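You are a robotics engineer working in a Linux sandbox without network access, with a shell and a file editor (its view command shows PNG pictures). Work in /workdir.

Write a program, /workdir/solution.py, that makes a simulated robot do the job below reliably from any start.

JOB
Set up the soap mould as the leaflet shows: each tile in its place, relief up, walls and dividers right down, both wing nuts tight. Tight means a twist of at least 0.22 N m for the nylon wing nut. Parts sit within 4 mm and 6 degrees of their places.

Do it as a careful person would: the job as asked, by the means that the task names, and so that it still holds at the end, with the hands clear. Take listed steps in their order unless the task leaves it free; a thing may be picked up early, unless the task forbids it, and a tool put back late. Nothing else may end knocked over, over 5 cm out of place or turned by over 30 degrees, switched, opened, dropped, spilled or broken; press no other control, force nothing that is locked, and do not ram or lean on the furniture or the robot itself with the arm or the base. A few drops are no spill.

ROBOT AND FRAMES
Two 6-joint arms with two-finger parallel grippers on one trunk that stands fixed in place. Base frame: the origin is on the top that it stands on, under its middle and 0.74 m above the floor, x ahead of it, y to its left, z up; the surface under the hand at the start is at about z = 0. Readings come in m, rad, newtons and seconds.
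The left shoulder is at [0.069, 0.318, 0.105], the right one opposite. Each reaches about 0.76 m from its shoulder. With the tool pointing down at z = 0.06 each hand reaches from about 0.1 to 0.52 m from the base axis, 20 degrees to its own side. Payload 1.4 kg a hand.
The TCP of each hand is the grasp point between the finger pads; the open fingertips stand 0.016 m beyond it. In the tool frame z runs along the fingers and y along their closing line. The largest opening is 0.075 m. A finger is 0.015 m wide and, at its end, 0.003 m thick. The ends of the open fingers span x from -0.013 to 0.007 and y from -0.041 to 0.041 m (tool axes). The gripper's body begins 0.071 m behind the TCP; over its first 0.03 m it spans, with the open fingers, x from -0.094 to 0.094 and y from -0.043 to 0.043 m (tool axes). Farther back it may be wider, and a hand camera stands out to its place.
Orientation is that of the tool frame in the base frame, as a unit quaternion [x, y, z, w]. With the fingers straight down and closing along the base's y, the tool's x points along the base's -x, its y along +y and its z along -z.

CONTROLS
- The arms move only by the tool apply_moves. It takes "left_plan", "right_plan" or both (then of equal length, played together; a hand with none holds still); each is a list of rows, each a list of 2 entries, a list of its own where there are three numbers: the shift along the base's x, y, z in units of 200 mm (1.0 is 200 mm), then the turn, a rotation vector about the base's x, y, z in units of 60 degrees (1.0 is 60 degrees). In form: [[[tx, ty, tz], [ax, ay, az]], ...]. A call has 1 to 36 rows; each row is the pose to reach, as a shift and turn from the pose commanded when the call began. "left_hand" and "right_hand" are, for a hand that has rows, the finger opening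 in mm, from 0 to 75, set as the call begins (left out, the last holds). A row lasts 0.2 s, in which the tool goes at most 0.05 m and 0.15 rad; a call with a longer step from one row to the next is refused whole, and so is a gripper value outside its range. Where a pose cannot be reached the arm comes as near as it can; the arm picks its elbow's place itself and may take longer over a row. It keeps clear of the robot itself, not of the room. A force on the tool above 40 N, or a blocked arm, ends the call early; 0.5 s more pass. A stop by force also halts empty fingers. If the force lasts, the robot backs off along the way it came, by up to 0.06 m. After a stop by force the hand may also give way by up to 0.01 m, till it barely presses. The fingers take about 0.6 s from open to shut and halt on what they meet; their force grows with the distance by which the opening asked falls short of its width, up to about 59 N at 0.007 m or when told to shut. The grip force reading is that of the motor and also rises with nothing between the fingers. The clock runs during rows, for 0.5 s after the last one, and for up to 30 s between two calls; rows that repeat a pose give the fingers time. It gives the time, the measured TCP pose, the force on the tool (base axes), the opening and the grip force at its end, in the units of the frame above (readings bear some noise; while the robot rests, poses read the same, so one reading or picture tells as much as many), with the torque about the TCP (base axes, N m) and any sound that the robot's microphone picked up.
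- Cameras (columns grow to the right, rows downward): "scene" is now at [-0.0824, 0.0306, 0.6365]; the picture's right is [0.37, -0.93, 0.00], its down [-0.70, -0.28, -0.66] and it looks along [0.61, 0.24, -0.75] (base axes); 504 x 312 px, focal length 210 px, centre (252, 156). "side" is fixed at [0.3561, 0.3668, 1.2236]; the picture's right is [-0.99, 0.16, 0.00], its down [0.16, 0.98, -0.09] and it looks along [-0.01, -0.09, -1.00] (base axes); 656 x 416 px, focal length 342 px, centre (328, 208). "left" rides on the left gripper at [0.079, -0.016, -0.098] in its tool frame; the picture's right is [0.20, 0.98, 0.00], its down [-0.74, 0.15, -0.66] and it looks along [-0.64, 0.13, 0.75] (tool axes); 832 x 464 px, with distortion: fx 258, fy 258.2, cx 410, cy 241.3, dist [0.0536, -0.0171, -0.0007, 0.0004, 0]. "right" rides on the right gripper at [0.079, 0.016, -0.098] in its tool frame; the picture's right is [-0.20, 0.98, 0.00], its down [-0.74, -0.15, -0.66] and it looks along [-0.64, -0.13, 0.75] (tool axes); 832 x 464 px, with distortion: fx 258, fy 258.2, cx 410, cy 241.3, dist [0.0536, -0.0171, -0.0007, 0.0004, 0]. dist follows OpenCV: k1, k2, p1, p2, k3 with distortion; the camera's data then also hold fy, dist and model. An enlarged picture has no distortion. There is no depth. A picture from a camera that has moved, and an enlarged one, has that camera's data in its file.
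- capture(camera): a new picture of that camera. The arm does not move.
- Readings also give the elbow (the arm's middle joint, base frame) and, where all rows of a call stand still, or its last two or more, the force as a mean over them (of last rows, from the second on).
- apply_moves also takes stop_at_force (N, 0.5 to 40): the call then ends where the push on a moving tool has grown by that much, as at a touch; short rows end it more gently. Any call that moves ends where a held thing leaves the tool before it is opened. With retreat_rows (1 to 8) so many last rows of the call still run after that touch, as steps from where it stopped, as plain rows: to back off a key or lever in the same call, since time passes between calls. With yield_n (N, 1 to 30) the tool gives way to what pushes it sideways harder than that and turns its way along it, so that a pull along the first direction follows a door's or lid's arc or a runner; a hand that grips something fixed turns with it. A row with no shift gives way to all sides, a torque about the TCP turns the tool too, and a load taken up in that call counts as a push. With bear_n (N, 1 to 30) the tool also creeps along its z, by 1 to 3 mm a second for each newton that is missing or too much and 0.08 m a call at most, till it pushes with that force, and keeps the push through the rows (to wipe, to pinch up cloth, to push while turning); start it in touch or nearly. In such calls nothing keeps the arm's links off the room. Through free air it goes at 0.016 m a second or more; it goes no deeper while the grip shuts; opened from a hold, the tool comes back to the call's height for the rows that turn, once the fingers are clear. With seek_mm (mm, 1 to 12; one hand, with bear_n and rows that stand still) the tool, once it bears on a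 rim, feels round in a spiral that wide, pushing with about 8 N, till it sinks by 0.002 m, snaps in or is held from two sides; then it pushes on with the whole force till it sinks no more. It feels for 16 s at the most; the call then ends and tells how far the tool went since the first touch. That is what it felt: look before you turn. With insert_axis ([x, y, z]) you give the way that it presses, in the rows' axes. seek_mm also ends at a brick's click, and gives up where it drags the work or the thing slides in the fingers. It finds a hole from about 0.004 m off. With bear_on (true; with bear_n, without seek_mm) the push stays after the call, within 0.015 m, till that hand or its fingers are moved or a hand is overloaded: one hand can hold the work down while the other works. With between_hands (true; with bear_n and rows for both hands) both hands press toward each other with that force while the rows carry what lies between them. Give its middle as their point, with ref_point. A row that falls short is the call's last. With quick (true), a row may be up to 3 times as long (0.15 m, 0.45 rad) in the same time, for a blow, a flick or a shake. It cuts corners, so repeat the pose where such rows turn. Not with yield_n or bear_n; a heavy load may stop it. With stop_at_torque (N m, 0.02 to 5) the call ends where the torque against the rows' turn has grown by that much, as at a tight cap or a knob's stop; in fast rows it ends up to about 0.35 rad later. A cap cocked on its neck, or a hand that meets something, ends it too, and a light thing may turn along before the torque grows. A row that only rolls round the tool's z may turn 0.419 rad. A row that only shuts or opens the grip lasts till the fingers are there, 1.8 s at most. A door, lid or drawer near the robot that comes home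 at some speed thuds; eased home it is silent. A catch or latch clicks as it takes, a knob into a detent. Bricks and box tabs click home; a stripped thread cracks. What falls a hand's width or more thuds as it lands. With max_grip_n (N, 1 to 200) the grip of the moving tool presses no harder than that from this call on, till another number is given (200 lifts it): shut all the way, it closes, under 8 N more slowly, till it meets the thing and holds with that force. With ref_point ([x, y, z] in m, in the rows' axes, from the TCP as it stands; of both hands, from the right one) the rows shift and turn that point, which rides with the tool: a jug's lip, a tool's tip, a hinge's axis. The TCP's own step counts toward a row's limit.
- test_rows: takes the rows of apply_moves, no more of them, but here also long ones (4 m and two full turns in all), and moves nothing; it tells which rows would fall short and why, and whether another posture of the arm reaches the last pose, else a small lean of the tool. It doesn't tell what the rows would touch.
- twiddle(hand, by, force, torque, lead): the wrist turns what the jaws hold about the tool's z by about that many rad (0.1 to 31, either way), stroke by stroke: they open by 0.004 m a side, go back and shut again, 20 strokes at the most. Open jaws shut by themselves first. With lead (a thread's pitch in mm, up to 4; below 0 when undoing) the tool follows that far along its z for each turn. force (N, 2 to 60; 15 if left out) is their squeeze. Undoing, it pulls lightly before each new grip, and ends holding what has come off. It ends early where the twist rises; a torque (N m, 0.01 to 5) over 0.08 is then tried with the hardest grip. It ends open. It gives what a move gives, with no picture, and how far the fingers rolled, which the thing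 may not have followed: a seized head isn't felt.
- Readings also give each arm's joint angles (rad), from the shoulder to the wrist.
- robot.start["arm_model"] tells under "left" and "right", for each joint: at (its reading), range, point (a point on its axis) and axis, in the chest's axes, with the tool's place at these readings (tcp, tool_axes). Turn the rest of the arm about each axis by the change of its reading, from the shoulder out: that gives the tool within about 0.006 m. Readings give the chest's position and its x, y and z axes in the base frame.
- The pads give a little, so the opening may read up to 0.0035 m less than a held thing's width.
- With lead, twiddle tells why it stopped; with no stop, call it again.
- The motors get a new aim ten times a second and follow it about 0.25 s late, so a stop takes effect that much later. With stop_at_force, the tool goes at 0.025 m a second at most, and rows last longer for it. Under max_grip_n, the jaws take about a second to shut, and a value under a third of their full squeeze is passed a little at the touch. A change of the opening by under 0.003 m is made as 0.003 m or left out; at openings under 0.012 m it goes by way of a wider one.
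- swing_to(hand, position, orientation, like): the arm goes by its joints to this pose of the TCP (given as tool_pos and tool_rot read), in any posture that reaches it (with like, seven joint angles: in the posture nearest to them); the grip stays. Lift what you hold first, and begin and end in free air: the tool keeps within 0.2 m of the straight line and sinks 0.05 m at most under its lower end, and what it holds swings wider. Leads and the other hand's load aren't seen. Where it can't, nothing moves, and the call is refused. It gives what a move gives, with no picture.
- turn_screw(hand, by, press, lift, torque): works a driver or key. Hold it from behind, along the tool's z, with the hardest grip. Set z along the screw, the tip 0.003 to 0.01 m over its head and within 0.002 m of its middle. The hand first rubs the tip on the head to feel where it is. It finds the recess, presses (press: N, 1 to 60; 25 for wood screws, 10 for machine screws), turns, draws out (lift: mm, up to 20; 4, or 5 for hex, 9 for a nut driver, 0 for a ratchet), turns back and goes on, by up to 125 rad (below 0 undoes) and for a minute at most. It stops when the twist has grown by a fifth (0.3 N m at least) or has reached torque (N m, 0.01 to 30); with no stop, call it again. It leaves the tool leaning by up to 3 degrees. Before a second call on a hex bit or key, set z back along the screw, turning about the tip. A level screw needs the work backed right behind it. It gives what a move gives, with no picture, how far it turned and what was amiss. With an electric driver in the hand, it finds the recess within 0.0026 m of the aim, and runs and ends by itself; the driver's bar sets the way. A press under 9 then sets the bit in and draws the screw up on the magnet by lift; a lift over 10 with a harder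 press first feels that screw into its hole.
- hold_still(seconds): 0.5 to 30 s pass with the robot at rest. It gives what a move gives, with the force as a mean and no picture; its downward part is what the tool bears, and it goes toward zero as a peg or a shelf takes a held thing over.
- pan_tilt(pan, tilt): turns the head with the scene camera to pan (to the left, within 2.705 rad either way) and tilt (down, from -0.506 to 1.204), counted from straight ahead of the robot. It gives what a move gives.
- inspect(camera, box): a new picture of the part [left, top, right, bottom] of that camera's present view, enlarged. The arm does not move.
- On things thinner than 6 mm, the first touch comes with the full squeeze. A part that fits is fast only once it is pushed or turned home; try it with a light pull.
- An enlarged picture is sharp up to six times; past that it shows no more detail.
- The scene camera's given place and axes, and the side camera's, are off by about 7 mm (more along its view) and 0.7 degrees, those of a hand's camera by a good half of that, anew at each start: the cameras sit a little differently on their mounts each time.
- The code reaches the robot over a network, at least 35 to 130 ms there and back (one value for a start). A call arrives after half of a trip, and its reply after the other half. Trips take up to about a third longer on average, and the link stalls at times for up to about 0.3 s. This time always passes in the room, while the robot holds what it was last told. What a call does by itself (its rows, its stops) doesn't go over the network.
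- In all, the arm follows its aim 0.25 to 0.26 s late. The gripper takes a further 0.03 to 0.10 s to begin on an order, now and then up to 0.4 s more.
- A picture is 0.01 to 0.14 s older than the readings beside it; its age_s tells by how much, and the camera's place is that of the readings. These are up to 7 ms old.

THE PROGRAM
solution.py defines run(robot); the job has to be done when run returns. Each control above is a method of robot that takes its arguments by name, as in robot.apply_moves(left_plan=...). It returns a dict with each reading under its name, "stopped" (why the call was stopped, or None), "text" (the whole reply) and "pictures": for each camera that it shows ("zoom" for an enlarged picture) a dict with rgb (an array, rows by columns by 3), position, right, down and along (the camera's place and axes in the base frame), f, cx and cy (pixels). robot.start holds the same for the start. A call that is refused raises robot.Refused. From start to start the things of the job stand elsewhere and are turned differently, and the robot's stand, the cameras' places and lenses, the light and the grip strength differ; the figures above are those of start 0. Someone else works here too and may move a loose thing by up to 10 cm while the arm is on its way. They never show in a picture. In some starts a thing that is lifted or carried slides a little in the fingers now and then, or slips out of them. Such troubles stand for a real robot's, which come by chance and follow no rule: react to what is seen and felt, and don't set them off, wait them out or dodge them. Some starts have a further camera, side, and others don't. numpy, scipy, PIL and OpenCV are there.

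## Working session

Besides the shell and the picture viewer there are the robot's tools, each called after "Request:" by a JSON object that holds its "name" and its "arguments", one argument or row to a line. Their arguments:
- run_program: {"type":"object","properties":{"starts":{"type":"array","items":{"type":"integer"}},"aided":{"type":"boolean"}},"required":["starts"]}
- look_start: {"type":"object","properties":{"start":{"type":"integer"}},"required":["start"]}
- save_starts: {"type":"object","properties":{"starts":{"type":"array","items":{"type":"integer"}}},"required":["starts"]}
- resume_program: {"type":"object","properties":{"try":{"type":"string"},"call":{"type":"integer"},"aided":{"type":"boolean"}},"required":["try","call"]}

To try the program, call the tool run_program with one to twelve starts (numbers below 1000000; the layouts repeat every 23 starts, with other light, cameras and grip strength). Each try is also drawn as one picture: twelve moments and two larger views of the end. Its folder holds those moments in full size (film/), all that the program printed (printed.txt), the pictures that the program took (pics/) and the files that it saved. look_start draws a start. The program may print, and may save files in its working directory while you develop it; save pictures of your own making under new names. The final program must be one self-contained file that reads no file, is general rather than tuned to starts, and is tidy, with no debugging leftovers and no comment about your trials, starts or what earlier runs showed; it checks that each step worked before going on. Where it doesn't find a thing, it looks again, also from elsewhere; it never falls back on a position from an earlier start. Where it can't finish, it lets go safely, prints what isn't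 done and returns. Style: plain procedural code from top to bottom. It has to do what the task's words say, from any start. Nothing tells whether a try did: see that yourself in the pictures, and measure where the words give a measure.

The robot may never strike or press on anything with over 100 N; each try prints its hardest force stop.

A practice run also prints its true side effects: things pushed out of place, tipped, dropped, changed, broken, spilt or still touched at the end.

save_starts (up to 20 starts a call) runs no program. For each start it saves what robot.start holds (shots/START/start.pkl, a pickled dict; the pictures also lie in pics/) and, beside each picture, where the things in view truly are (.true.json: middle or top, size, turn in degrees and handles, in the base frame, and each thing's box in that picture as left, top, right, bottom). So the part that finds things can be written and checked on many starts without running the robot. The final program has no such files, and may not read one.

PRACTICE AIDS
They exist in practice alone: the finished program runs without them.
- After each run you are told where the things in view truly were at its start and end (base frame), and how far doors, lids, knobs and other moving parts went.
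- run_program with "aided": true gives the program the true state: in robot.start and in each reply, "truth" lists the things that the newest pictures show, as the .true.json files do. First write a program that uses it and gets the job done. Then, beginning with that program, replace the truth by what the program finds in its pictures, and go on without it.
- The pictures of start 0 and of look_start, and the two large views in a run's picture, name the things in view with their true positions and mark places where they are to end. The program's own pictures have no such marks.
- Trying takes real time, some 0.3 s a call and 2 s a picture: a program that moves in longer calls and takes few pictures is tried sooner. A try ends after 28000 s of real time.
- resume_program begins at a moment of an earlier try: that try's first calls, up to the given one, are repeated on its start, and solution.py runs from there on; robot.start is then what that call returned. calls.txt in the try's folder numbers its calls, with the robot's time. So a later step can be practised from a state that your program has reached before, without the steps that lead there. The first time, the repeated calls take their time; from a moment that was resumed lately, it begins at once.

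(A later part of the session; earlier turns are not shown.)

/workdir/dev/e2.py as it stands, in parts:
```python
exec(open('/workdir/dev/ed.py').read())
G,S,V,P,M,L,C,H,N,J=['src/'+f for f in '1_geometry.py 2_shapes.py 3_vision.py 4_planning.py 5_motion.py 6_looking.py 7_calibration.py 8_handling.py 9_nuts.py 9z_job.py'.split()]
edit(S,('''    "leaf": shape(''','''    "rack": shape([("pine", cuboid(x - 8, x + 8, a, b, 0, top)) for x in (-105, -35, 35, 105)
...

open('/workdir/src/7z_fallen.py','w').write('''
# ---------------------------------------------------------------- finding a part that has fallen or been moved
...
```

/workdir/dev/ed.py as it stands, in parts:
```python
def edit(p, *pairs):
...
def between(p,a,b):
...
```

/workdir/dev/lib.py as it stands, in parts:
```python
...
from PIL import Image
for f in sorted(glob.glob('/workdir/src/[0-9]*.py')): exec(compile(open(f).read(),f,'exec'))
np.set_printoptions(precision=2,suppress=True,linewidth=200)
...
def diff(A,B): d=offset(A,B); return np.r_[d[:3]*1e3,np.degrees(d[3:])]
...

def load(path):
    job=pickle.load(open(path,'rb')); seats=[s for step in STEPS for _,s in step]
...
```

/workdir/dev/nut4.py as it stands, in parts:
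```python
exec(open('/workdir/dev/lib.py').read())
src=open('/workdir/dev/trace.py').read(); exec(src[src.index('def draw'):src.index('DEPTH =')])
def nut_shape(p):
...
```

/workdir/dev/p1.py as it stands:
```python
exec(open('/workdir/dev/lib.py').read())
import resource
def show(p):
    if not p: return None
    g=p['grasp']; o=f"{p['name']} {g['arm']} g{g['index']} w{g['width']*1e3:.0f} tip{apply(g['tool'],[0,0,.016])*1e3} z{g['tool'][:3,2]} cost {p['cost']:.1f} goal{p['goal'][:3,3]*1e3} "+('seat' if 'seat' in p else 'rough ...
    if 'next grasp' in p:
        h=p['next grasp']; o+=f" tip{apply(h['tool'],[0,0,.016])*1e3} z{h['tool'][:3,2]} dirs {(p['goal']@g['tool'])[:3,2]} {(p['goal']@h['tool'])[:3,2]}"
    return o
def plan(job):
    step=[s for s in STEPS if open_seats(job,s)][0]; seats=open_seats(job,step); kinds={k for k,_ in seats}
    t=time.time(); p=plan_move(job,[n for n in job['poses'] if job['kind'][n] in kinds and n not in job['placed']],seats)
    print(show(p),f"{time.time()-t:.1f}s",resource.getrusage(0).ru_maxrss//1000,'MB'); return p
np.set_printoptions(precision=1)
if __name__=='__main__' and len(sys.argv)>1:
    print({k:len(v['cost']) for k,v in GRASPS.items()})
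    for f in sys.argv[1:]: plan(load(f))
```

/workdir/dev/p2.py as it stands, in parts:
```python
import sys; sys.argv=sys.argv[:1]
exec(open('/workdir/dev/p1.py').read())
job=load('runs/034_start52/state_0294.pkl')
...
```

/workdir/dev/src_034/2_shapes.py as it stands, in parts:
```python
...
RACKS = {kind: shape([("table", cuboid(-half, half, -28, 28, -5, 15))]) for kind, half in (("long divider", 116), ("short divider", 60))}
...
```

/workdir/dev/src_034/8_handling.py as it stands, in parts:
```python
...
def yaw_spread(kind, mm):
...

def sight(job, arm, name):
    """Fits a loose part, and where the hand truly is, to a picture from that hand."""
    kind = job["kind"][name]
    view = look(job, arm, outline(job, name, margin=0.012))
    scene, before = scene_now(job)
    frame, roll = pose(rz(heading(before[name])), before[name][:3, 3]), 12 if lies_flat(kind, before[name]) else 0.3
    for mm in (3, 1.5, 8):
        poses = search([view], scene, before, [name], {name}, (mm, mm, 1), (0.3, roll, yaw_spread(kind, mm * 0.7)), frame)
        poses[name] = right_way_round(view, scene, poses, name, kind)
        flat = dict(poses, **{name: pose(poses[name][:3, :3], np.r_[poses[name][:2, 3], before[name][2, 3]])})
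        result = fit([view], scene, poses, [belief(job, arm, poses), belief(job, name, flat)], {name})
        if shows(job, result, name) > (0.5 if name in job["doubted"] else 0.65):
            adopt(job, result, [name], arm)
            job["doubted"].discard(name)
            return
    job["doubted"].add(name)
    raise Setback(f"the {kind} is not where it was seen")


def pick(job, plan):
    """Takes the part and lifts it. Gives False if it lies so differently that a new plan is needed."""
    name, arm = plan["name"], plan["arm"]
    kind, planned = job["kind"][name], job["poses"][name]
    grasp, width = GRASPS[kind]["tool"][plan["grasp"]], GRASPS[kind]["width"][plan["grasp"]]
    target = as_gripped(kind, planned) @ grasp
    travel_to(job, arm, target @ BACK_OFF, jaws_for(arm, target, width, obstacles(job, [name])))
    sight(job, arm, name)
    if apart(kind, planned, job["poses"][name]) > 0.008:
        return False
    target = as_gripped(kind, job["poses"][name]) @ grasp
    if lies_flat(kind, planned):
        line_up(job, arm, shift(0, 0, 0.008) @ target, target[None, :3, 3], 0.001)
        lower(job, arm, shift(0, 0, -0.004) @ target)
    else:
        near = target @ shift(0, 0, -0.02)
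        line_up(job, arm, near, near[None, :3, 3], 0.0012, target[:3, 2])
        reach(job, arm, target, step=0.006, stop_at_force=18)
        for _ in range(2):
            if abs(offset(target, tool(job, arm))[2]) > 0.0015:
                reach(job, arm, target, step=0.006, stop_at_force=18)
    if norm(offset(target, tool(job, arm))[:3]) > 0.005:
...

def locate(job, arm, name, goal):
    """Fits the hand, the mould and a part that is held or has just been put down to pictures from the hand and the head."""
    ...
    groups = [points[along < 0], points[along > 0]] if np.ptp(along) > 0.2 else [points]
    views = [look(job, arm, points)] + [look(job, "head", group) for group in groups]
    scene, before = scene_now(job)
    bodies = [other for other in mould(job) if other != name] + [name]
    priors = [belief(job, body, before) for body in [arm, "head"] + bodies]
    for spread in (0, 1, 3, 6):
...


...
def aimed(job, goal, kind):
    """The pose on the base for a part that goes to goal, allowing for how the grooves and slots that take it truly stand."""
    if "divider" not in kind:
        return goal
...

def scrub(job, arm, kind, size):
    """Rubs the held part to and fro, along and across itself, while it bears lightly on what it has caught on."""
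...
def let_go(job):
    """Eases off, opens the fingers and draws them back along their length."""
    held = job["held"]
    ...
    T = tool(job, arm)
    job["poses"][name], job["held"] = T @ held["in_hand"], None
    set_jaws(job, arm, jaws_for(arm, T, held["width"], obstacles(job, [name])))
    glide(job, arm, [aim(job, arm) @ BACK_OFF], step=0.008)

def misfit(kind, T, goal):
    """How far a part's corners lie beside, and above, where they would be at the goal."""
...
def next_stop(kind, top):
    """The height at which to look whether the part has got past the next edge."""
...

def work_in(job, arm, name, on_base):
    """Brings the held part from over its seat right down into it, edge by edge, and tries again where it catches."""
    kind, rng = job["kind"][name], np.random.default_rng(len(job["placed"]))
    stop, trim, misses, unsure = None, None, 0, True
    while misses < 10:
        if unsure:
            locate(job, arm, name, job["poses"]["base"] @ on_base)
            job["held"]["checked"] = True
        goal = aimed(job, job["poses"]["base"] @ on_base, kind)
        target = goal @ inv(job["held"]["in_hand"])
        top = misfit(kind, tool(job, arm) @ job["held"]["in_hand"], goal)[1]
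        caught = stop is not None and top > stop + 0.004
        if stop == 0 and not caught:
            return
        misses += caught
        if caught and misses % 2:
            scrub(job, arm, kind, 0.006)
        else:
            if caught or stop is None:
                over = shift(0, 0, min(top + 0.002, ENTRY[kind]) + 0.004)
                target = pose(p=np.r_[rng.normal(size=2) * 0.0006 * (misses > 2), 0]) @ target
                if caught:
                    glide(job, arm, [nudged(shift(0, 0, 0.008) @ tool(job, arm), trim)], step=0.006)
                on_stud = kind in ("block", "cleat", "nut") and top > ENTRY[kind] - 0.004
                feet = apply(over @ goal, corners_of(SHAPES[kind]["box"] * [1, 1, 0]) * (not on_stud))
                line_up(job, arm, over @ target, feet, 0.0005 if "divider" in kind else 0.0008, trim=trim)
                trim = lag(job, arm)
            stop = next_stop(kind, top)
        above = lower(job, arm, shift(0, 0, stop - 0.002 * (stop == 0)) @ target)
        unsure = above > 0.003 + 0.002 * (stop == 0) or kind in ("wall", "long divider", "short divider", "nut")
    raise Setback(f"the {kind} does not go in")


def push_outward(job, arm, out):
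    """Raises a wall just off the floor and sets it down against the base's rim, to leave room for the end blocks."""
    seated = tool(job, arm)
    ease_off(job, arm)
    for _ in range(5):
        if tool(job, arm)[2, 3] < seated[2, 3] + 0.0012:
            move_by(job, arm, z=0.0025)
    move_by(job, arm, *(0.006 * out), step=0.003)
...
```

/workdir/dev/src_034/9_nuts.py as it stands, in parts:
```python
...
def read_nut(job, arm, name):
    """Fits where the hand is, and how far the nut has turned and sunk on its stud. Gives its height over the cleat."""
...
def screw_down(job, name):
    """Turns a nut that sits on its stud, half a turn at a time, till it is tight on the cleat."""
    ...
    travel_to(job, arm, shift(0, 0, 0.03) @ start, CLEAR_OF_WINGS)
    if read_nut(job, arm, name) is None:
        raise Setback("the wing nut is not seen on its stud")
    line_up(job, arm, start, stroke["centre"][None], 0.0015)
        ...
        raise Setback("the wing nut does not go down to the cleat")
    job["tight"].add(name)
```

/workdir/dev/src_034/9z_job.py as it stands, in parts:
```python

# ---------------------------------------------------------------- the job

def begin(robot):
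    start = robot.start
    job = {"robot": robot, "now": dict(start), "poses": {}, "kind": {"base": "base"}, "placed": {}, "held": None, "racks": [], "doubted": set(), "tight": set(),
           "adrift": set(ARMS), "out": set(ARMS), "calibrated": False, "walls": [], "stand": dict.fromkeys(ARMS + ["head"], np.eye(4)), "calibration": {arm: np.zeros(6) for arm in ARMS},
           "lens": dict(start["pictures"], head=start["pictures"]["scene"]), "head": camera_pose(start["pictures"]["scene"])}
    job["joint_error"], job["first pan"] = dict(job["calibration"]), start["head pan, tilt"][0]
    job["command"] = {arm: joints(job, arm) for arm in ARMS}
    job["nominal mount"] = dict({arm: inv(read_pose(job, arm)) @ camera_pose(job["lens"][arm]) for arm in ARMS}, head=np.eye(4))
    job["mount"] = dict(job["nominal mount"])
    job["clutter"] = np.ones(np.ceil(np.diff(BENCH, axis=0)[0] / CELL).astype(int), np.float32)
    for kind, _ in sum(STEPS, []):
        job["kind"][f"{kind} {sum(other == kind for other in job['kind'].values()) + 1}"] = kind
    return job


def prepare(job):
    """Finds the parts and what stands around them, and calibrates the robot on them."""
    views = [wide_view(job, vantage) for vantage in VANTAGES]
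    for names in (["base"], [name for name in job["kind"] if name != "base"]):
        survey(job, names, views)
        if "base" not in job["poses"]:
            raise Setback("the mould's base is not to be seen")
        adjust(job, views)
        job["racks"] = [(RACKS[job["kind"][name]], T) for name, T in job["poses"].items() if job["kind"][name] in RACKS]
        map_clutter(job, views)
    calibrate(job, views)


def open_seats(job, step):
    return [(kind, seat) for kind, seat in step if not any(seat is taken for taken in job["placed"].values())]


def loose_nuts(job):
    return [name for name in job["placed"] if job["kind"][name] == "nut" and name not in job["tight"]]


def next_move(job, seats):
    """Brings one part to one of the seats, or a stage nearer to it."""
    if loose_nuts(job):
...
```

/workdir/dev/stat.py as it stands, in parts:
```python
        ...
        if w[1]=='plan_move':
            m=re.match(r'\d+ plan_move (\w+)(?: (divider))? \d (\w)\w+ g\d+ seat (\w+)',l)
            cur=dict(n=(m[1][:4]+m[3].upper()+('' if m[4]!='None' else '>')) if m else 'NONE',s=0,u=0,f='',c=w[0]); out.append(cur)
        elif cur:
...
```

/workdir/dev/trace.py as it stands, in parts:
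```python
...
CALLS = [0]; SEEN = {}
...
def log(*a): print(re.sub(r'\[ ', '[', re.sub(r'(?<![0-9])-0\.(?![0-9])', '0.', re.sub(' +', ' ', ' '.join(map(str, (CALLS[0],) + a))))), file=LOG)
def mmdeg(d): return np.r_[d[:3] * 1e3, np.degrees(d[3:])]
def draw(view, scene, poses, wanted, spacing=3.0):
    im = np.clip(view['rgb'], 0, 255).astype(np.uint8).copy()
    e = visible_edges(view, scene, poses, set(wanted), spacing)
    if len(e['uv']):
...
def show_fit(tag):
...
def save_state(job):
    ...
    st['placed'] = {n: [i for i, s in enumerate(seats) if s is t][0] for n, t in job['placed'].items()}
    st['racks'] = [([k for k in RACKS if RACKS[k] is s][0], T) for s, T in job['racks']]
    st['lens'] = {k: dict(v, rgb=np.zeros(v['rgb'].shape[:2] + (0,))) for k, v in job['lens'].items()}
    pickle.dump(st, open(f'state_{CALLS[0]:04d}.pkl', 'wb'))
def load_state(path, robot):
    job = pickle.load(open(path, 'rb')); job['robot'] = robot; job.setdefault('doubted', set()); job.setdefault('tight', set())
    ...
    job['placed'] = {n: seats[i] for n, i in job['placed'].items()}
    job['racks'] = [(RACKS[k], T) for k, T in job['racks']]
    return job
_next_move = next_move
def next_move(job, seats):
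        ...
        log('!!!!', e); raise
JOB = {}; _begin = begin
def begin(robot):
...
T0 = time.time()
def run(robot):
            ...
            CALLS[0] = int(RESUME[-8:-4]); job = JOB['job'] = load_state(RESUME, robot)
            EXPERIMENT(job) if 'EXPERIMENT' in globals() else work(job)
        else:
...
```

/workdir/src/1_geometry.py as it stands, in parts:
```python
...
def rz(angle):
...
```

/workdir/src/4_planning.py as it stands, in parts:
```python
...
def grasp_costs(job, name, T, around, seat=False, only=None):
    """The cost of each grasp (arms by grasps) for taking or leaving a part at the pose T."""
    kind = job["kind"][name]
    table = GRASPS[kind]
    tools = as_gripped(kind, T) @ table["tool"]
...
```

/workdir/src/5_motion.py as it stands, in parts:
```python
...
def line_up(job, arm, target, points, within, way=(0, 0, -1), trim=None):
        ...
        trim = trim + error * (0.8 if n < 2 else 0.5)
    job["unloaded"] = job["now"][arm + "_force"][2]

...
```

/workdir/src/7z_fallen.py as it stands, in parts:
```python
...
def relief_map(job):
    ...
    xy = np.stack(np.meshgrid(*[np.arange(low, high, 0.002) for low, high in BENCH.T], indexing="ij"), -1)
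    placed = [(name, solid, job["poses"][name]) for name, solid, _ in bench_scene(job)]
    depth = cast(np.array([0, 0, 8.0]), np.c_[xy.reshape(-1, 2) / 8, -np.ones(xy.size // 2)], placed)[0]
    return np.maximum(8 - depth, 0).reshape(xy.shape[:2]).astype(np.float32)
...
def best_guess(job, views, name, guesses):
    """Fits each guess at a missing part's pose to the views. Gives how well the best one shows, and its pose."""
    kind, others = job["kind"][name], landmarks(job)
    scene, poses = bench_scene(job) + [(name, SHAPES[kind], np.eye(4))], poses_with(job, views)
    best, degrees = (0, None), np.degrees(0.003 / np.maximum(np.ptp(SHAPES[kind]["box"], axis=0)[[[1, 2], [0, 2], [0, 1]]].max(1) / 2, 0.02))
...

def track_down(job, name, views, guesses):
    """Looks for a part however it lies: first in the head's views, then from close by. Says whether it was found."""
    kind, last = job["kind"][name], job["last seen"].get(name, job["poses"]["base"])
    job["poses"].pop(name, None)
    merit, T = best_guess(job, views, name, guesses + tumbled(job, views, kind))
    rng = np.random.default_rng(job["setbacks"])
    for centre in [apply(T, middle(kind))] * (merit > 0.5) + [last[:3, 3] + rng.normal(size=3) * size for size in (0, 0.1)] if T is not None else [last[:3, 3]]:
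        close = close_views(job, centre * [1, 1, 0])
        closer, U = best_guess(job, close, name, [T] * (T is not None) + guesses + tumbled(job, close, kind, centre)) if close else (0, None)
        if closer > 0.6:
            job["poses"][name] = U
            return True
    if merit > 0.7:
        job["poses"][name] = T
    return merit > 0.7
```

```bash
cd /workdir; cat > dev/e3.py <<'E'
exec(open('/workdir/dev/ed.py').read())
G,S,V,P,M,L,C,H,N,J=['src/'+f for f in '1_geometry.py 2_shapes.py 3_vision.py 4_planning.py 5_motion.py 6_looking.py 7_calibration.py 8_handling.py 9_nuts.py 9z_job.py'.split()]
F='src/7z_fallen.py'
edit(F,(between(F,'def track_down',None),'''def track_down(job, name, views, guesses):
    """Looks for a part however it lies: first in the head's views, then from close by. Says whether it was found."""
    kind, last = job["kind"][name], job["last seen"].get(name, job["poses"]["base"])
    job["poses"].pop(name, None)
    merit, T = best_guess(job, views, name, guesses + tumbled(job, views, kind))
    places = [apply(last, middle(kind)), last[:3, 3] + np.random.default_rng(job["setbacks"]).normal(size=3) * 0.1]
    if merit > 0.45:
        guesses = [T] + guesses
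        places = [apply(T, middle(kind))] + [place for place in places if norm((place - apply(T, middle(kind)))[:2]) > 0.05]
    for place in places:
        close = close_views(job, place * [1, 1, 0])
        closer, U = best_guess(job, close, name, guesses + tumbled(job, close, kind, place)) if close else (0, None)
        if closer > 0.6 or merit > 0.8:
            job["poses"][name] = U if closer > 0.6 else T
            return True
    return False
'''),
('''for name, solid, _ in bench_scene(job)]
    depth = cast(np''','''for name, solid, _ in bench_scene(job) if job["poses"][name][2, 3] < 0.12]
    depth = cast(np'''),
('''    kind, others = job["kind"][name], landmarks(job)
''','''    kind = job["kind"][name]
'''))
edit(H,(between(H,'def sight(','def locate('),'''def sight(job, arm, name):
    """Fits a part that is about to be taken, and where the hand truly is, to a picture from that hand."""
    kind = job["kind"][name]
    view = look(job, arm, outline(job, name, margin=0.012))
    scene, before = scene_now(job)
    frame, roll = pose(rz(heading(before[name])), before[name][:3, 3]), 12 if lies_flat(kind, before[name]) else 0.3
    for mm in (3, 1.5, 8):
        if job["held"]:
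            poses = search([view], scene, before, [name], {name}, mm, 0.7 * mm)
            lying = prior(name, None, poses[name], 4, 3)
        else:
            poses = search([view], scene, before, [name], {name}, (mm, mm, 1), (0.3, roll, yaw_spread(kind, mm * 0.7)), frame)
            poses[name] = right_way_round([view], scene, poses, name, kind)
            rise = apply(before[name], middle(kind))[2] - apply(poses[name], middle(kind))[2]
            lying = belief(job, name, dict(poses, **{name: shift(0, 0, rise) @ poses[name]}))
        result = fit([view], scene, poses, [belief(job, arm, poses), lying], {name})
        if shows(job, result, name) > (0.45 if kind in job["failed"] else 0.6):
            return adopt(job, result, [name], arm)
    if not job["held"]:
        job["doubted"].add(name)
    raise Setback(f"the {kind} is not where it was seen")


def grip(job, name, grasp):
    """Brings the open fingers around a part that has just been sighted, and shuts them on it."""
    kind, arm, T = job["kind"][name], grasp["arm"], job["poses"][name]
    target = as_gripped(kind, T) @ grasp["tool"]
    if lies_flat(kind, T) or outline(job, name)[:, 2].max() < 0.008:
        line_up(job, arm, shift(0, 0, 0.008) @ target, target[None, :3, 3], 0.001)
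        lower(job, arm, shift(0, 0, -0.004) @ target)
    else:
        near = target @ shift(0, 0, -0.02)
        line_up(job, arm, near, near[None, :3, 3], 0.0012, target[:3, 2])
        reach(job, arm, target, step=0.006, stop_at_force=18)
        for _ in range(2):
            error = offset(target, tool(job, arm))[:3]
            if max(abs(error[2]), abs(error @ target[:3, 2])) > 0.0015:
                reach(job, arm, target, step=0.006, stop_at_force=18)
    if norm(offset(target, tool(job, arm))[:3]) > 0.005:
        raise Setback(f"the fingers do not get around the {kind}")
    set_jaws(job, arm, 0)
    width, rough = opening(job, arm), grasp["index"] is None
    if width < 0.001 or not (rough or -0.005 < width - grasp["width"] < 0.002):
        raise Setback(f"the fingers shut to {width * 1000:.1f} mm on the {kind}")
    slip = offset(inv(tool(job, arm)) @ target, np.eye(4)) * [1, 0, 1, 0, 1, 0]
    in_hand = inv(tool(job, arm)) @ T if rough else nudged(np.eye(4), slip) @ inv(grasp["tool"])
    job["held"] = dict(grasp, name=name, in_hand=in_hand, checked=False, setbacks=0, **{"least opening": max(width - 0.008, width / 3) * (0.15 if rough else 1)})


def pick(job, plan):
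    """Takes the part and lifts it. Gives False if it lies so differently that a new plan is needed."""
    name, grasp = plan["name"], plan["grasp"]
    kind, arm, planned = job["kind"][name], grasp["arm"], job["poses"][name]
    target = as_gripped(kind, planned) @ grasp["tool"]
    travel_to(job, arm, target @ BACK_OFF, jaws_for(arm, target, grasp["width"], obstacles(job, [name])))
    sight(job, arm, name)
    if apart(kind, planned, job["poses"][name]) > 0.008:
        return False
    job["doubted"].add(name)
    grip(job, name, grasp)
    job["doubted"].remove(name)
    lift = 0.03
    if on_mould(job, name):
        lift = np.clip(STUD_TOP / 1000 - outline(job, name)[:, 2].min(), lift, ENTRY[kind] + 0.01 + lift * (kind in TILES + ("nut",)))
    stopped = glide(job, arm, [shift(0, 0, lift) @ tool(job, arm)], step=0.01)
    if stopped:
        raise Setback(f"lifting the {kind} was stopped: {stopped}")
    return True


def on_mould(job, name):
    """Whether some of a part lies over the mould's base."""
    points = apply(inv(job["poses"]["base"]) @ job["poses"][name], SHAPES[job["kind"][name]]["points"])
    return (np.abs(points[:, :2]) < SHAPES["base"]["box"][1, :2] - 0.003).all(1).any()


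def hand_over(job, plan):
    """Holds the part out, has the other hand take it, and lets go."""
    name, given, grasp = plan["name"], job["held"], plan["next grasp"]
    giver, taker, back = given["arm"], grasp["arm"], shift(0, 0, -HAND_OVER_BACK)
    travel_to(job, giver, plan["goal"] @ inv(given["in_hand"]))
    travel_to(job, taker, job["poses"][name] @ grasp["tool"] @ back, grasp["width"] + HAND_OVER_GAP)
    sight(job, taker, name)
    grip(job, name, grasp)
    set_jaws(job, giver, given["width"] + HAND_OVER_GAP)
    glide(job, giver, [aim(job, giver) @ back], step=0.008)
    rest(job, giver)


'''),
('''    views = [look(job, arm, points)] + [look(job, "head", group) for group in groups]
''','''    views = [look(job, arm, points)] + [look(job, "head", group) for group in groups]
    if job["kind"][name] == "nut":
        views.append(look(job, arm, outline(job, "base")))
'''),
(between(H,'def work_in(',None),'''def work_in(job, arm, name, on_base):
    """Brings the held part from over its seat right down into it, edge by edge, and tries again where it catches."""
    kind, rng = job["kind"][name], np.random.default_rng(job["setbacks"])
    stop, trim, misses, unsure = None, None, 0, True
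    while misses < 10:
        if unsure:
            locate(job, arm, name, job["poses"]["base"] @ on_base)
            job["held"]["checked"] = True
        goal = aimed(job, job["poses"]["base"] @ on_base, kind)
        target, T = goal @ inv(job["held"]["in_hand"]), tool(job, arm) @ job["held"]["in_hand"]
        top = misfit(kind, T, goal)[1]
        beside = stop is not None and norm(offset(T, goal)[:2]) > (0.003 if kind == "nut" else 0.006)
        caught = beside or (stop is not None and top > stop + 0.004)
        if stop == 0 and not caught:
            return
        misses += caught
        if caught and misses % 2 and not beside:
            scrub(job, arm, kind, 0.003 if kind == "nut" else 0.006)
        else:
            if caught or stop is None:
                lift = 0.008 + beside * max(ENTRY[kind] - top, 0)
                top = ENTRY[kind] + 0.004 if beside else top
                over = shift(0, 0, min(top + 0.002, ENTRY[kind]) + 0.004)
                target = pose(p=np.r_[rng.normal(size=2) * 0.0006 * (misses > 2), 0]) @ target
                if caught:
                    glide(job, arm, [nudged(shift(0, 0, lift) @ tool(job, arm), trim)], step=0.006)
                on_stud = kind in ("block", "cleat", "nut") and top > ENTRY[kind] - 0.004
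                feet = apply(over @ goal, corners_of(SHAPES[kind]["box"] * [1, 1, 0]) * (not on_stud))
                line_up(job, arm, over @ target, feet, 0.0005 if kind in DIVIDERS + ("nut",) else 0.0008, trim=trim)
                trim = lag(job, arm)
            stop = next_stop(kind, top)
        above = lower(job, arm, shift(0, 0, stop - 0.002 * (stop == 0)) @ target, press=2.5 if kind == "nut" else 4)
        unsure = above > 0.003 + 0.002 * (stop == 0) or kind in DIVIDERS + ("wall", "nut")
    raise Setback(f"the {kind} does not go in")


def push_outward(job, arm, out):
    """Eases a wall off the floor and sets it down against the base's rim, to leave room for the end blocks. Says whether it is down."""
    seated = tool(job, arm)
    eased = nudged(shift(0, 0, 0.003) @ seated, job["hanging"]["lag"])
    glide(job, arm, [eased, pose(p=0.005 * out) @ eased], step=0.003)
    return lower(job, arm, pose(p=0.001 * out - [0, 0, 0.001]) @ seated) < 0.0035


def put_in(job, plan):
    name, arm, seat = plan["name"], plan["grasp"]["arm"], plan["seat"]
    kind, on_base = job["kind"][name], inv(job["poses"]["base"]) @ plan["goal"]
    travel_to(job, arm, shift(0, 0, ENTRY[kind] + 0.018) @ plan["goal"] @ inv(job["held"]["in_hand"]))
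    work_in(job, arm, name, on_base)
    if kind == "wall" and not push_outward(job, arm, job["poses"]["base"][:3, :3] @ seat[:3, 1]):
        work_in(job, arm, name, on_base)
    ease_off(job, arm)
    let_go(job)
    job["placed"][name], job["poses"][name] = seat, job["poses"]["base"] @ on_base
    if kind != "nut":
        locate(job, arm, name, job["poses"][name])
        if not sits_in(job, name, seat):
            raise Setback(f"the {kind} is not right down in its place")
    job["doubted"].remove(name)
    job["failed"].pop(kind, None)


def sits_in(job, name, seat):
    kind, T = job["kind"][name], inv(job["poses"]["base"]) @ job["poses"][name]
    if kind == "nut":
        return norm(offset(T, seat)[:2]) < 0.003 and T[2, 2] > 0.98 and -0.008 < T[2, 3] - seat[2, 3] < 0.003
    beside, above = misfit(kind, T, seat)
    return beside < 0.0035 and above < 0.0025


def put_down(job, plan):
    """Stands the held part on the bench, to take it again in another way."""
    name, arm = plan["name"], plan["grasp"]["arm"]
    target = plan["goal"] @ inv(job["held"]["in_hand"])
    travel_to(job, arm, shift(0, 0, 0.025) @ target)
    line_up(job, arm, shift(0, 0, 0.012) @ target, target[None, :3, 3], 0.002)
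    lower(job, arm, shift(0, 0, -0.002) @ target, press=2.5)
    ease_off(job, arm)
    let_go(job)
    job["poses"][name] = levelled(job["kind"][name], job["poses"][name])[0]
    if "rough" not in plan:
        job["doubted"].remove(name)
'''),
('''    job["poses"][name], job["held"] = T @ held["in_hand"], None
''','''    job["poses"][name], job["held"] = T @ held["in_hand"], None
    job["doubted"].add(name)
'''),
('''"""Eases off, opens the fingers''','''"""Opens the fingers'''),
('''if "divider" not in kind''','''if kind not in DIVIDERS'''))
edit(M,('''    job["unloaded"] = job["now"][arm + "_force"][2]''','''    job["hanging"] = {"force": job["now"][arm + "_force"][2], "lag": lag(job, arm)}'''),
('''job["unloaded"]''','''job["hanging"]["force"]'''))
edit(N,('''    if read_nut(job, arm, name) is None:
        raise''','''    job["doubted"].add(name)
    if read_nut(job, arm, name) is None:
        raise'''),('''    job["tight"].add(name)''','''    job["tight"].add(name)
    job["doubted"].remove(name)'''))
open('/workdir/'+J,'w').write('''
# ---------------------------------------------------------------- the job

def begin(robot):
    """All that the program knows, as one dict; at first only what the start's readings tell."""
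    start = robot.start
    job = {"robot": robot, "now": dict(start), "first pan": start["head pan, tilt"][0],
           "lens": dict(start["pictures"], head=start["pictures"]["scene"]), "head": camera_pose(start["pictures"]["scene"]),
           "bench colour": {}, "walls": [], "clutter": np.ones(np.ceil(np.diff(BENCH, axis=0)[0] / CELL).astype(int), np.float32),
           "adrift": set(ARMS), "out": set(ARMS), "calibrated": False,
           "kind": {"base": "base", "rack": "rack"}, "poses": {}, "last seen": {}, "held": None, "placed": {}, "tight": set(),
           "doubted": set(), "failed": {}, "setbacks": 0}
    job["command"] = {arm: joints(job, arm) for arm in ARMS}
    job["nominal mount"] = dict({arm: inv(read_pose(job, arm)) @ camera_pose(job["lens"][arm]) for arm in ARMS}, head=np.eye(4))
    for kind, _ in sum(STEPS, []):
        job["kind"][f"{kind} {sum(other == kind for other in job['kind'].values()) + 1}"] = kind
    return job


def parts(job):
    return [name for name, kind in job["kind"].items() if kind in ENTRY]


def prepare(job):
    """Finds the parts and what stands around them, and calibrates the robot on them."""
    job.update(stand=dict.fromkeys(ARMS + ["head"], np.eye(4)), mount=dict(job["nominal mount"]), poses={},
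               calibration=dict.fromkeys(ARMS, np.zeros(6)), joint_error=dict.fromkeys(ARMS, np.zeros(6)))
    views = [wide_view(job, vantage) for vantage in VANTAGES]
    for names in (["base"], parts(job)):
        survey(job, names, views)
        if "base" not in job["poses"]:
            raise Setback("the mould's base is not to be seen")
        add_rack(job)
        adjust(job, views)
        map_clutter(job, views)
    calibrate(job, views)


def add_rack(job):
    """The rack stands under the dividers: the long one in one row of slots, the short ones in the other."""
    long, short = ([T for name, T in job["poses"].items() if job["kind"][name] == kind] for kind in DIVIDERS)
    if long and short:
        side = np.sign((inv(long[0]) @ short[0])[1, 3])
        job["poses"]["rack"] = pose(rz(heading(long[0])), apply(long[0], (0, 0.024 * side, 0)) * [1, 1, 0])


def open_seats(job):
    """The seats that are still empty in the first step that is not done."""
    steps = [[(kind, seat) for kind, seat in step if not any(seat is taken for taken in job["placed"].values())] for step in STEPS]
    return next((seats for seats in steps if seats), [])


def loose_nuts(job):
    return [name for name in job["placed"] if job["kind"][name] == "nut" and name not in job["tight"]]


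def next_move(job):
    """Brings one part to its seat, or a stage nearer to it. A part that lies astray on the mould goes first."""
    if loose_nuts(job) and not job["held"]:
        return screw_down(job, loose_nuts(job)[0])
    seats, loose = open_seats(job), [name for name in parts(job) if name in job["poses"] and name not in job["placed"]]
    astray = [name for name in loose if on_mould(job, name)]
    due = [name for name in loose if job["kind"][name] in dict(seats)]
    plan = plan_move(job, [job["held"]["name"]] if job["held"] else astray or due, seats)
    if plan is None:
        raise Setback("no way is found to take the next part")
    try:
        if job["held"] or pick(job, plan):
            (put_in if "seat" in plan else hand_over if "next grasp" in plan else put_down)(job, plan)
    except Setback:
        job["failed"].setdefault(job["kind"][plan["name"]], []).append(plan["grasp"])
        raise


def get_clear(job, arm):
    """Lifts what the hand holds over the mould, or else lets go of whatever is between its fingers and draws back."""
    held = job["held"]
    if holds(job, arm):
        lowest = outline(job, held["name"])[:, 2].min()
        if lowest < 0.1 and glide(job, arm, [shift(0, 0, 0.105 - lowest) @ tool(job, arm)], step=0.008):
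            let_go(job)
    elif held or tool(job, arm)[2, 3] < 0.125:
        glide(job, arm, [tool(job, arm)] * 2, jaws=opening(job, arm) + 0.012 * (job["now"][arm + "_finger_force"] > 3))
        glide(job, arm, [aim(job, arm) @ shift(0, 0, -0.05 if held else -0.03)], step=0.008)


def find_mould(job, views):
    """Finds the base again, with all that is on it."""
    names, scene, before = mould(job), bench_scene(job), poses_with(job, views)
    for mm in (0, 5, 25, 60):
        poses = search(views, scene, before, names, set(names), (mm, mm, 0), (0, 0, mm / 4)) if mm else before
        result = fit(views, scene, poses, [belief(job, name, poses) for name in names], set(names), (6, 4, 3), 3.0)
        if total_share(result, names) > 0.6:
            return adopt(job, result, names)
    raise Setback("the mould is not to be seen")


def out_of_place(job, views, names):
    """Those of the named parts that do not show where they should in the views."""
    poses = poses_with(job, views)
    result = fit(views, bench_scene(job), poses, [prior(name, None, poses[name], 0.7, 0.3) for name in job["poses"]], set(names), (4, 3), 3.0)
    return [name for name in names if result["count"][name] > 40 and shows(job, result, name) < 0.5]


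def take_stock(job):
    """Gets the hands out of the way, and finds anew the mould and each part that is not where it was."""
    for arm in sorted(job["out"], key=lambda arm: holds(job, arm)):
        get_clear(job, arm)
    views = [wide_view(job, vantage) for vantage in VANTAGES[:2]]
    job["last seen"].update(job["poses"])
    for name in job["doubted"]:
        job["poses"].pop(name, None)
        job["placed"].pop(name, None)
    find_mould(job, views)
    loose = [name for name in parts(job) if name not in job["placed"] and not (job["held"] and job["held"]["name"] == name)]
    lost = [name for name in loose if name not in job["poses"]] + out_of_place(job, views, [name for name in loose if name in job["poses"]])
    merits = survey(job, lost, views)
    spotted = {name: job["poses"].pop(name) for name in lost if name in job["poses"]}
    for name in sorted(lost, key=merits.get, reverse=True):
        track_down(job, name, views, [poses[name] for poses in (spotted, job["last seen"]) if name in poses])
    for name in out_of_place(job, views, [name for name in job["placed"] if name not in job["tight"]]):
        seat = job["placed"].pop(name)
        if not track_down(job, name, views, [job["last seen"][name]]):
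            job["placed"][name], job["poses"][name] = seat, job["last seen"][name]
    for kind, seat in sum(STEPS, []):
        for name in [name for name in job["poses"] if job["kind"][name] == kind and name not in job["placed"]]:
            if sits_in(job, name, seat):
                job["placed"][name] = seat
    job["doubted"].clear()


def work(job):
    """Goes through the leaflet's steps, and takes stock after each setback. Ends when all is done or nothing comes of many tries."""
    tries, done, unsure = 0, 0, False
    while (open_seats(job) or loose_nuts(job) or unsure) and tries < 14:
        try:
            if not job["calibrated"]:
                prepare(job)
            elif unsure or job["doubted"]:
                take_stock(job)
            unsure = False
            if open_seats(job) or loose_nuts(job):
                next_move(job)
        except Setback as setback:
            print("Setback:", setback)
            job["setbacks"], unsure = job["setbacks"] + 1, True
            if job["held"]:
                job["held"]["setbacks"] += 1
        progress = len(job["placed"]) + len(job["tight"])
        tries, done = (0, progress) if progress > done else (tries + 1, done)


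def finish(job):
    """Lays down what is still held, takes the hands clear, and tells what is not done."""
    try:
        if job["held"]:
            plan = plan_aside(job, job["held"]["name"], job["held"])
            if plan:
                put_down(job, plan)
        for arm in sorted(job["out"]):
            get_clear(job, arm)
            rest(job, arm)
    except Setback as setback:
        print("Setback:", setback)
    undone = [f"{name} is not in place" for name in parts(job) if name not in job["placed"]] + [f"{name} is not tight" for name in loose_nuts(job)]
    print("Not done: " + "; ".join(undone) if undone else "The mould is set up.")


def run(robot):
    job = begin(robot)
    work(job)
    finish(job)
''')
T='dev/trace.py'
edit(T,("""lambda p, *a: p and f"{p['name']} {p['arm']} g{p['grasp']} seat {p['seat']} cost {p['cost']:.1f} hops {p['hops']}\"""",
"""lambda p, *a: p and f"{p['name']} {p['grasp']['arm']} g{p['grasp']['index']} {'seat' if 'seat' in p else 'rough' if 'rough' in p else 'hand' if 'next grasp' in p else 'bench'} cost {p['cost']:.1f} {(p['goal'][:3, 3] * 1e3).astype(int)}\""""),
("""    st['racks'] = [([k for k in RACKS if RACKS[k] is s][0], T) for s, T in job['racks']]
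""",""),
("""    job['racks'] = [(RACKS[k], T) for k, T in job['racks']]
""","""    if 'racks' in job:
        L = [T for k, T in job['racks'] if k == 'long divider'][0]; Sh = [T for k, T in job.pop('racks') if k != 'long divider'][0]
        job['kind']['rack'] = 'rack'; job['poses']['rack'] = pose(rz(heading(L)), apply(L, (0, 0.024 * np.sign((inv(L) @ Sh)[1, 3]), 0)) * [1, 1, 0])
        job.update({'failed': {}, 'setbacks': 0, 'last seen': {}, 'bench colour': {'head': job['bench colour']}, 'doubted': set()})
"""),
(between(T,'_next_move = next_move','JOB = {}'),'''import resource
_next_move, _take_stock, _prepare = next_move, take_stock, prepare
def staged(f):
    def g(job):
        if f is not _prepare: save_state(job)
        log('====', f.__name__, f"t={job['now']['time']:.0f} real={time.time() - T0:.0f} placed={len(job['placed'])} {resource.getrusage(0).ru_maxrss // 1000}MB")
        try:
            return f(job)
        except Setback as e:
            log('!!!!', e); raise
    return g
next_move, take_stock, prepare = map(staged, (next_move, take_stock, prepare))
_route = route
def route(*a):
    o = _route(*a)
    if o[2] > 0.008: log('   route lacks', round(o[2] * 1e3), 'least', round(o[1].min() * 1e3), 'ends', (o[1][[0, -1]] * 1e3).round())
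    return o
def brief(T): return None if T is None else f"{(T[:3, 3] * 1e3).astype(int)} up{T[2, :3].round(2) * 100} yaw {np.degrees(heading(T)):.0f}"
traced('out_of_place', lambda o, *a: o)
traced('push_outward', lambda o, *a: o)
_best_guess = best_guess
def best_guess(job, views, name, guesses):
    t = time.time(); o = _best_guess(job, views, name, guesses)
    log('best_guess', name, views[0]['source'], len(guesses), f"{o[0]:.2f}", brief(o[1]), f"{time.time() - t:.0f}s")
    if o[1] is not None:
        scene = bench_scene(job) + [(name, SHAPES[job['kind'][name]], np.eye(4))]
        LASTFIT.update(views=views, scene=scene, r=dict(poses=dict(poses_with(job, views), **{name: o[1]})), wanted={name}, priors=[])
        show_fit('guess_' + views[0]['source'])
    st = {k: v for k, v in job.items() if k not in ('robot', 'now', 'lens', 'placed')}
    pickle.dump((st, [dict(v, maps={}, rgb=v['rgb'].astype(np.uint8)) for v in views], name, guesses), open(f"guess_{CALLS[0]:04d}_{name[:4]}.pkl", 'wb'))
    return o
'''),
("EXPERIMENT(job) if 'EXPERIMENT' in globals() else work(job)","EXPERIMENT(job) if 'EXPERIMENT' in globals() else (work(job), finish(job))"))
edit('dev/lib.py',(between('dev/lib.py','def load(',None),between(T,'def load_state','import resource').replace('def load_state(path, robot)','def load(path, robot=None)')))
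edit('dev/p1.py',("step=[s for s in STEPS if open_seats(job,s)][0]; seats=open_seats(job,step);","seats=open_seats(job);"))
edit('dev/stat.py',(r"g\d+ seat (\w+)",r"g\w+ (\w+)"),("('' if m[4]!='None' else '>')","dict(seat='',bench='>',rough='~',hand='=')[m[4]]"))
E
python dev/e3.py && python dev/p1.py runs/034_start52/state_0294.pkl runs/034_start60/state_0344.pkl runs/034_start54/state_0640.pkl
```

```text
{'leaf': 1128, 'sun': 1128, 'flower': 1128, 'wall': 668, 'block': 1540, 'long divider': 880, 'short divider': 1792, 'cleat': 1398, 'nut': 96}
wall 2 right gNone w72 tip[-58.6  -5.7  25.3] z[0.7 0.7 0.3] cost 4.5 goal[ 407.7 -301.8    7.2] rough 6.1s 148 MB
block 2 right g1289 w50 tip[ 2.8 37.  25. ] z[-1.  -0.2  0. ] cost 6.6 goal[456.9 279.6 141.4] HAND tip[  0.  -16.   32.2] z[ 0.  -0.2 -1. ] dirs [ 0.7  0.6 -0.2] [ 0.5 -0.7 -0.4] 6.7s 148 MB
nut 1 left gNone w42 tip[ 2.3 -2.6 10.5] z[ 0.5 -0.9 -0. ] cost 1.9 goal[358.7 125.9   7.4] rough 6.3s 148 MB
```

```bash
cd /workdir; ls; ls dev src; wc -l src/*; cat dev/build.sh
```

```text
dev
pics
runs
shots
solution.py
src
start0
dev:
a.png
b.png
basic.py
build.sh
bundle.py
cal1.py
cal2.py
cal2_25.pkl
cal2_35.pkl
cal3.py
dbg.py
e1.py
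e2.py
e3.py
ed.py
exp1.py
exp2.py
exp3.py
exp4.py
exp5.py
exp6.py
exp7.py
exp8.py
geo1.py
geo2.pkl
geo2.py
geo3.py
geo4.py
geo5.pkl
geo5.py
geo6.py
kin.py
kin0.py
lay.py
layouts.json
lib.py
lm.py
m.py
mont.py
nut1.py
nut2.py
nut3.py
nut4.py
nut5.py
nutx.py
off1.py
off2.py
off3.py
p1.py
p2.py
rack.py
scene_m0.png
scene_m1.png
snap.py
src_018
src_034
st.py
stat.py
t.py
tr.sh
trace.py
vision.py
x.py

src:
1_geometry.py
2_shapes.py
3_vision.py
4_planning.py
5_motion.py
6_looking.py
7_calibration.py
7z_fallen.py
8_handling.py
9_nuts.py
9z_job.py
   153 src/1_geometry.py
   180 src/2_shapes.py
   244 src/3_vision.py
   475 src/4_planning.py
   174 src/5_motion.py
   344 src/6_looking.py
   114 src/7_calibration.py
   129 src/7z_fallen.py
   260 src/8_handling.py
   111 src/9_nuts.py
   172 src/9z_job.py
  2356 total
#!/bin/bash
# build.sh [final | STATE.pkl [extra.py]]
cd /workdir
if [ "$1" = final ]; then cat src/[0-9]*.py > solution.py
else (cat src/[0-9]*.py; echo "RESUME = '${1:+/workdir/$1}'"; cat dev/trace.py $2) > solution.py; fi
python -c "import ast;ast.parse(open('/workdir/solution.py').read())" && wc -l solution.py
```

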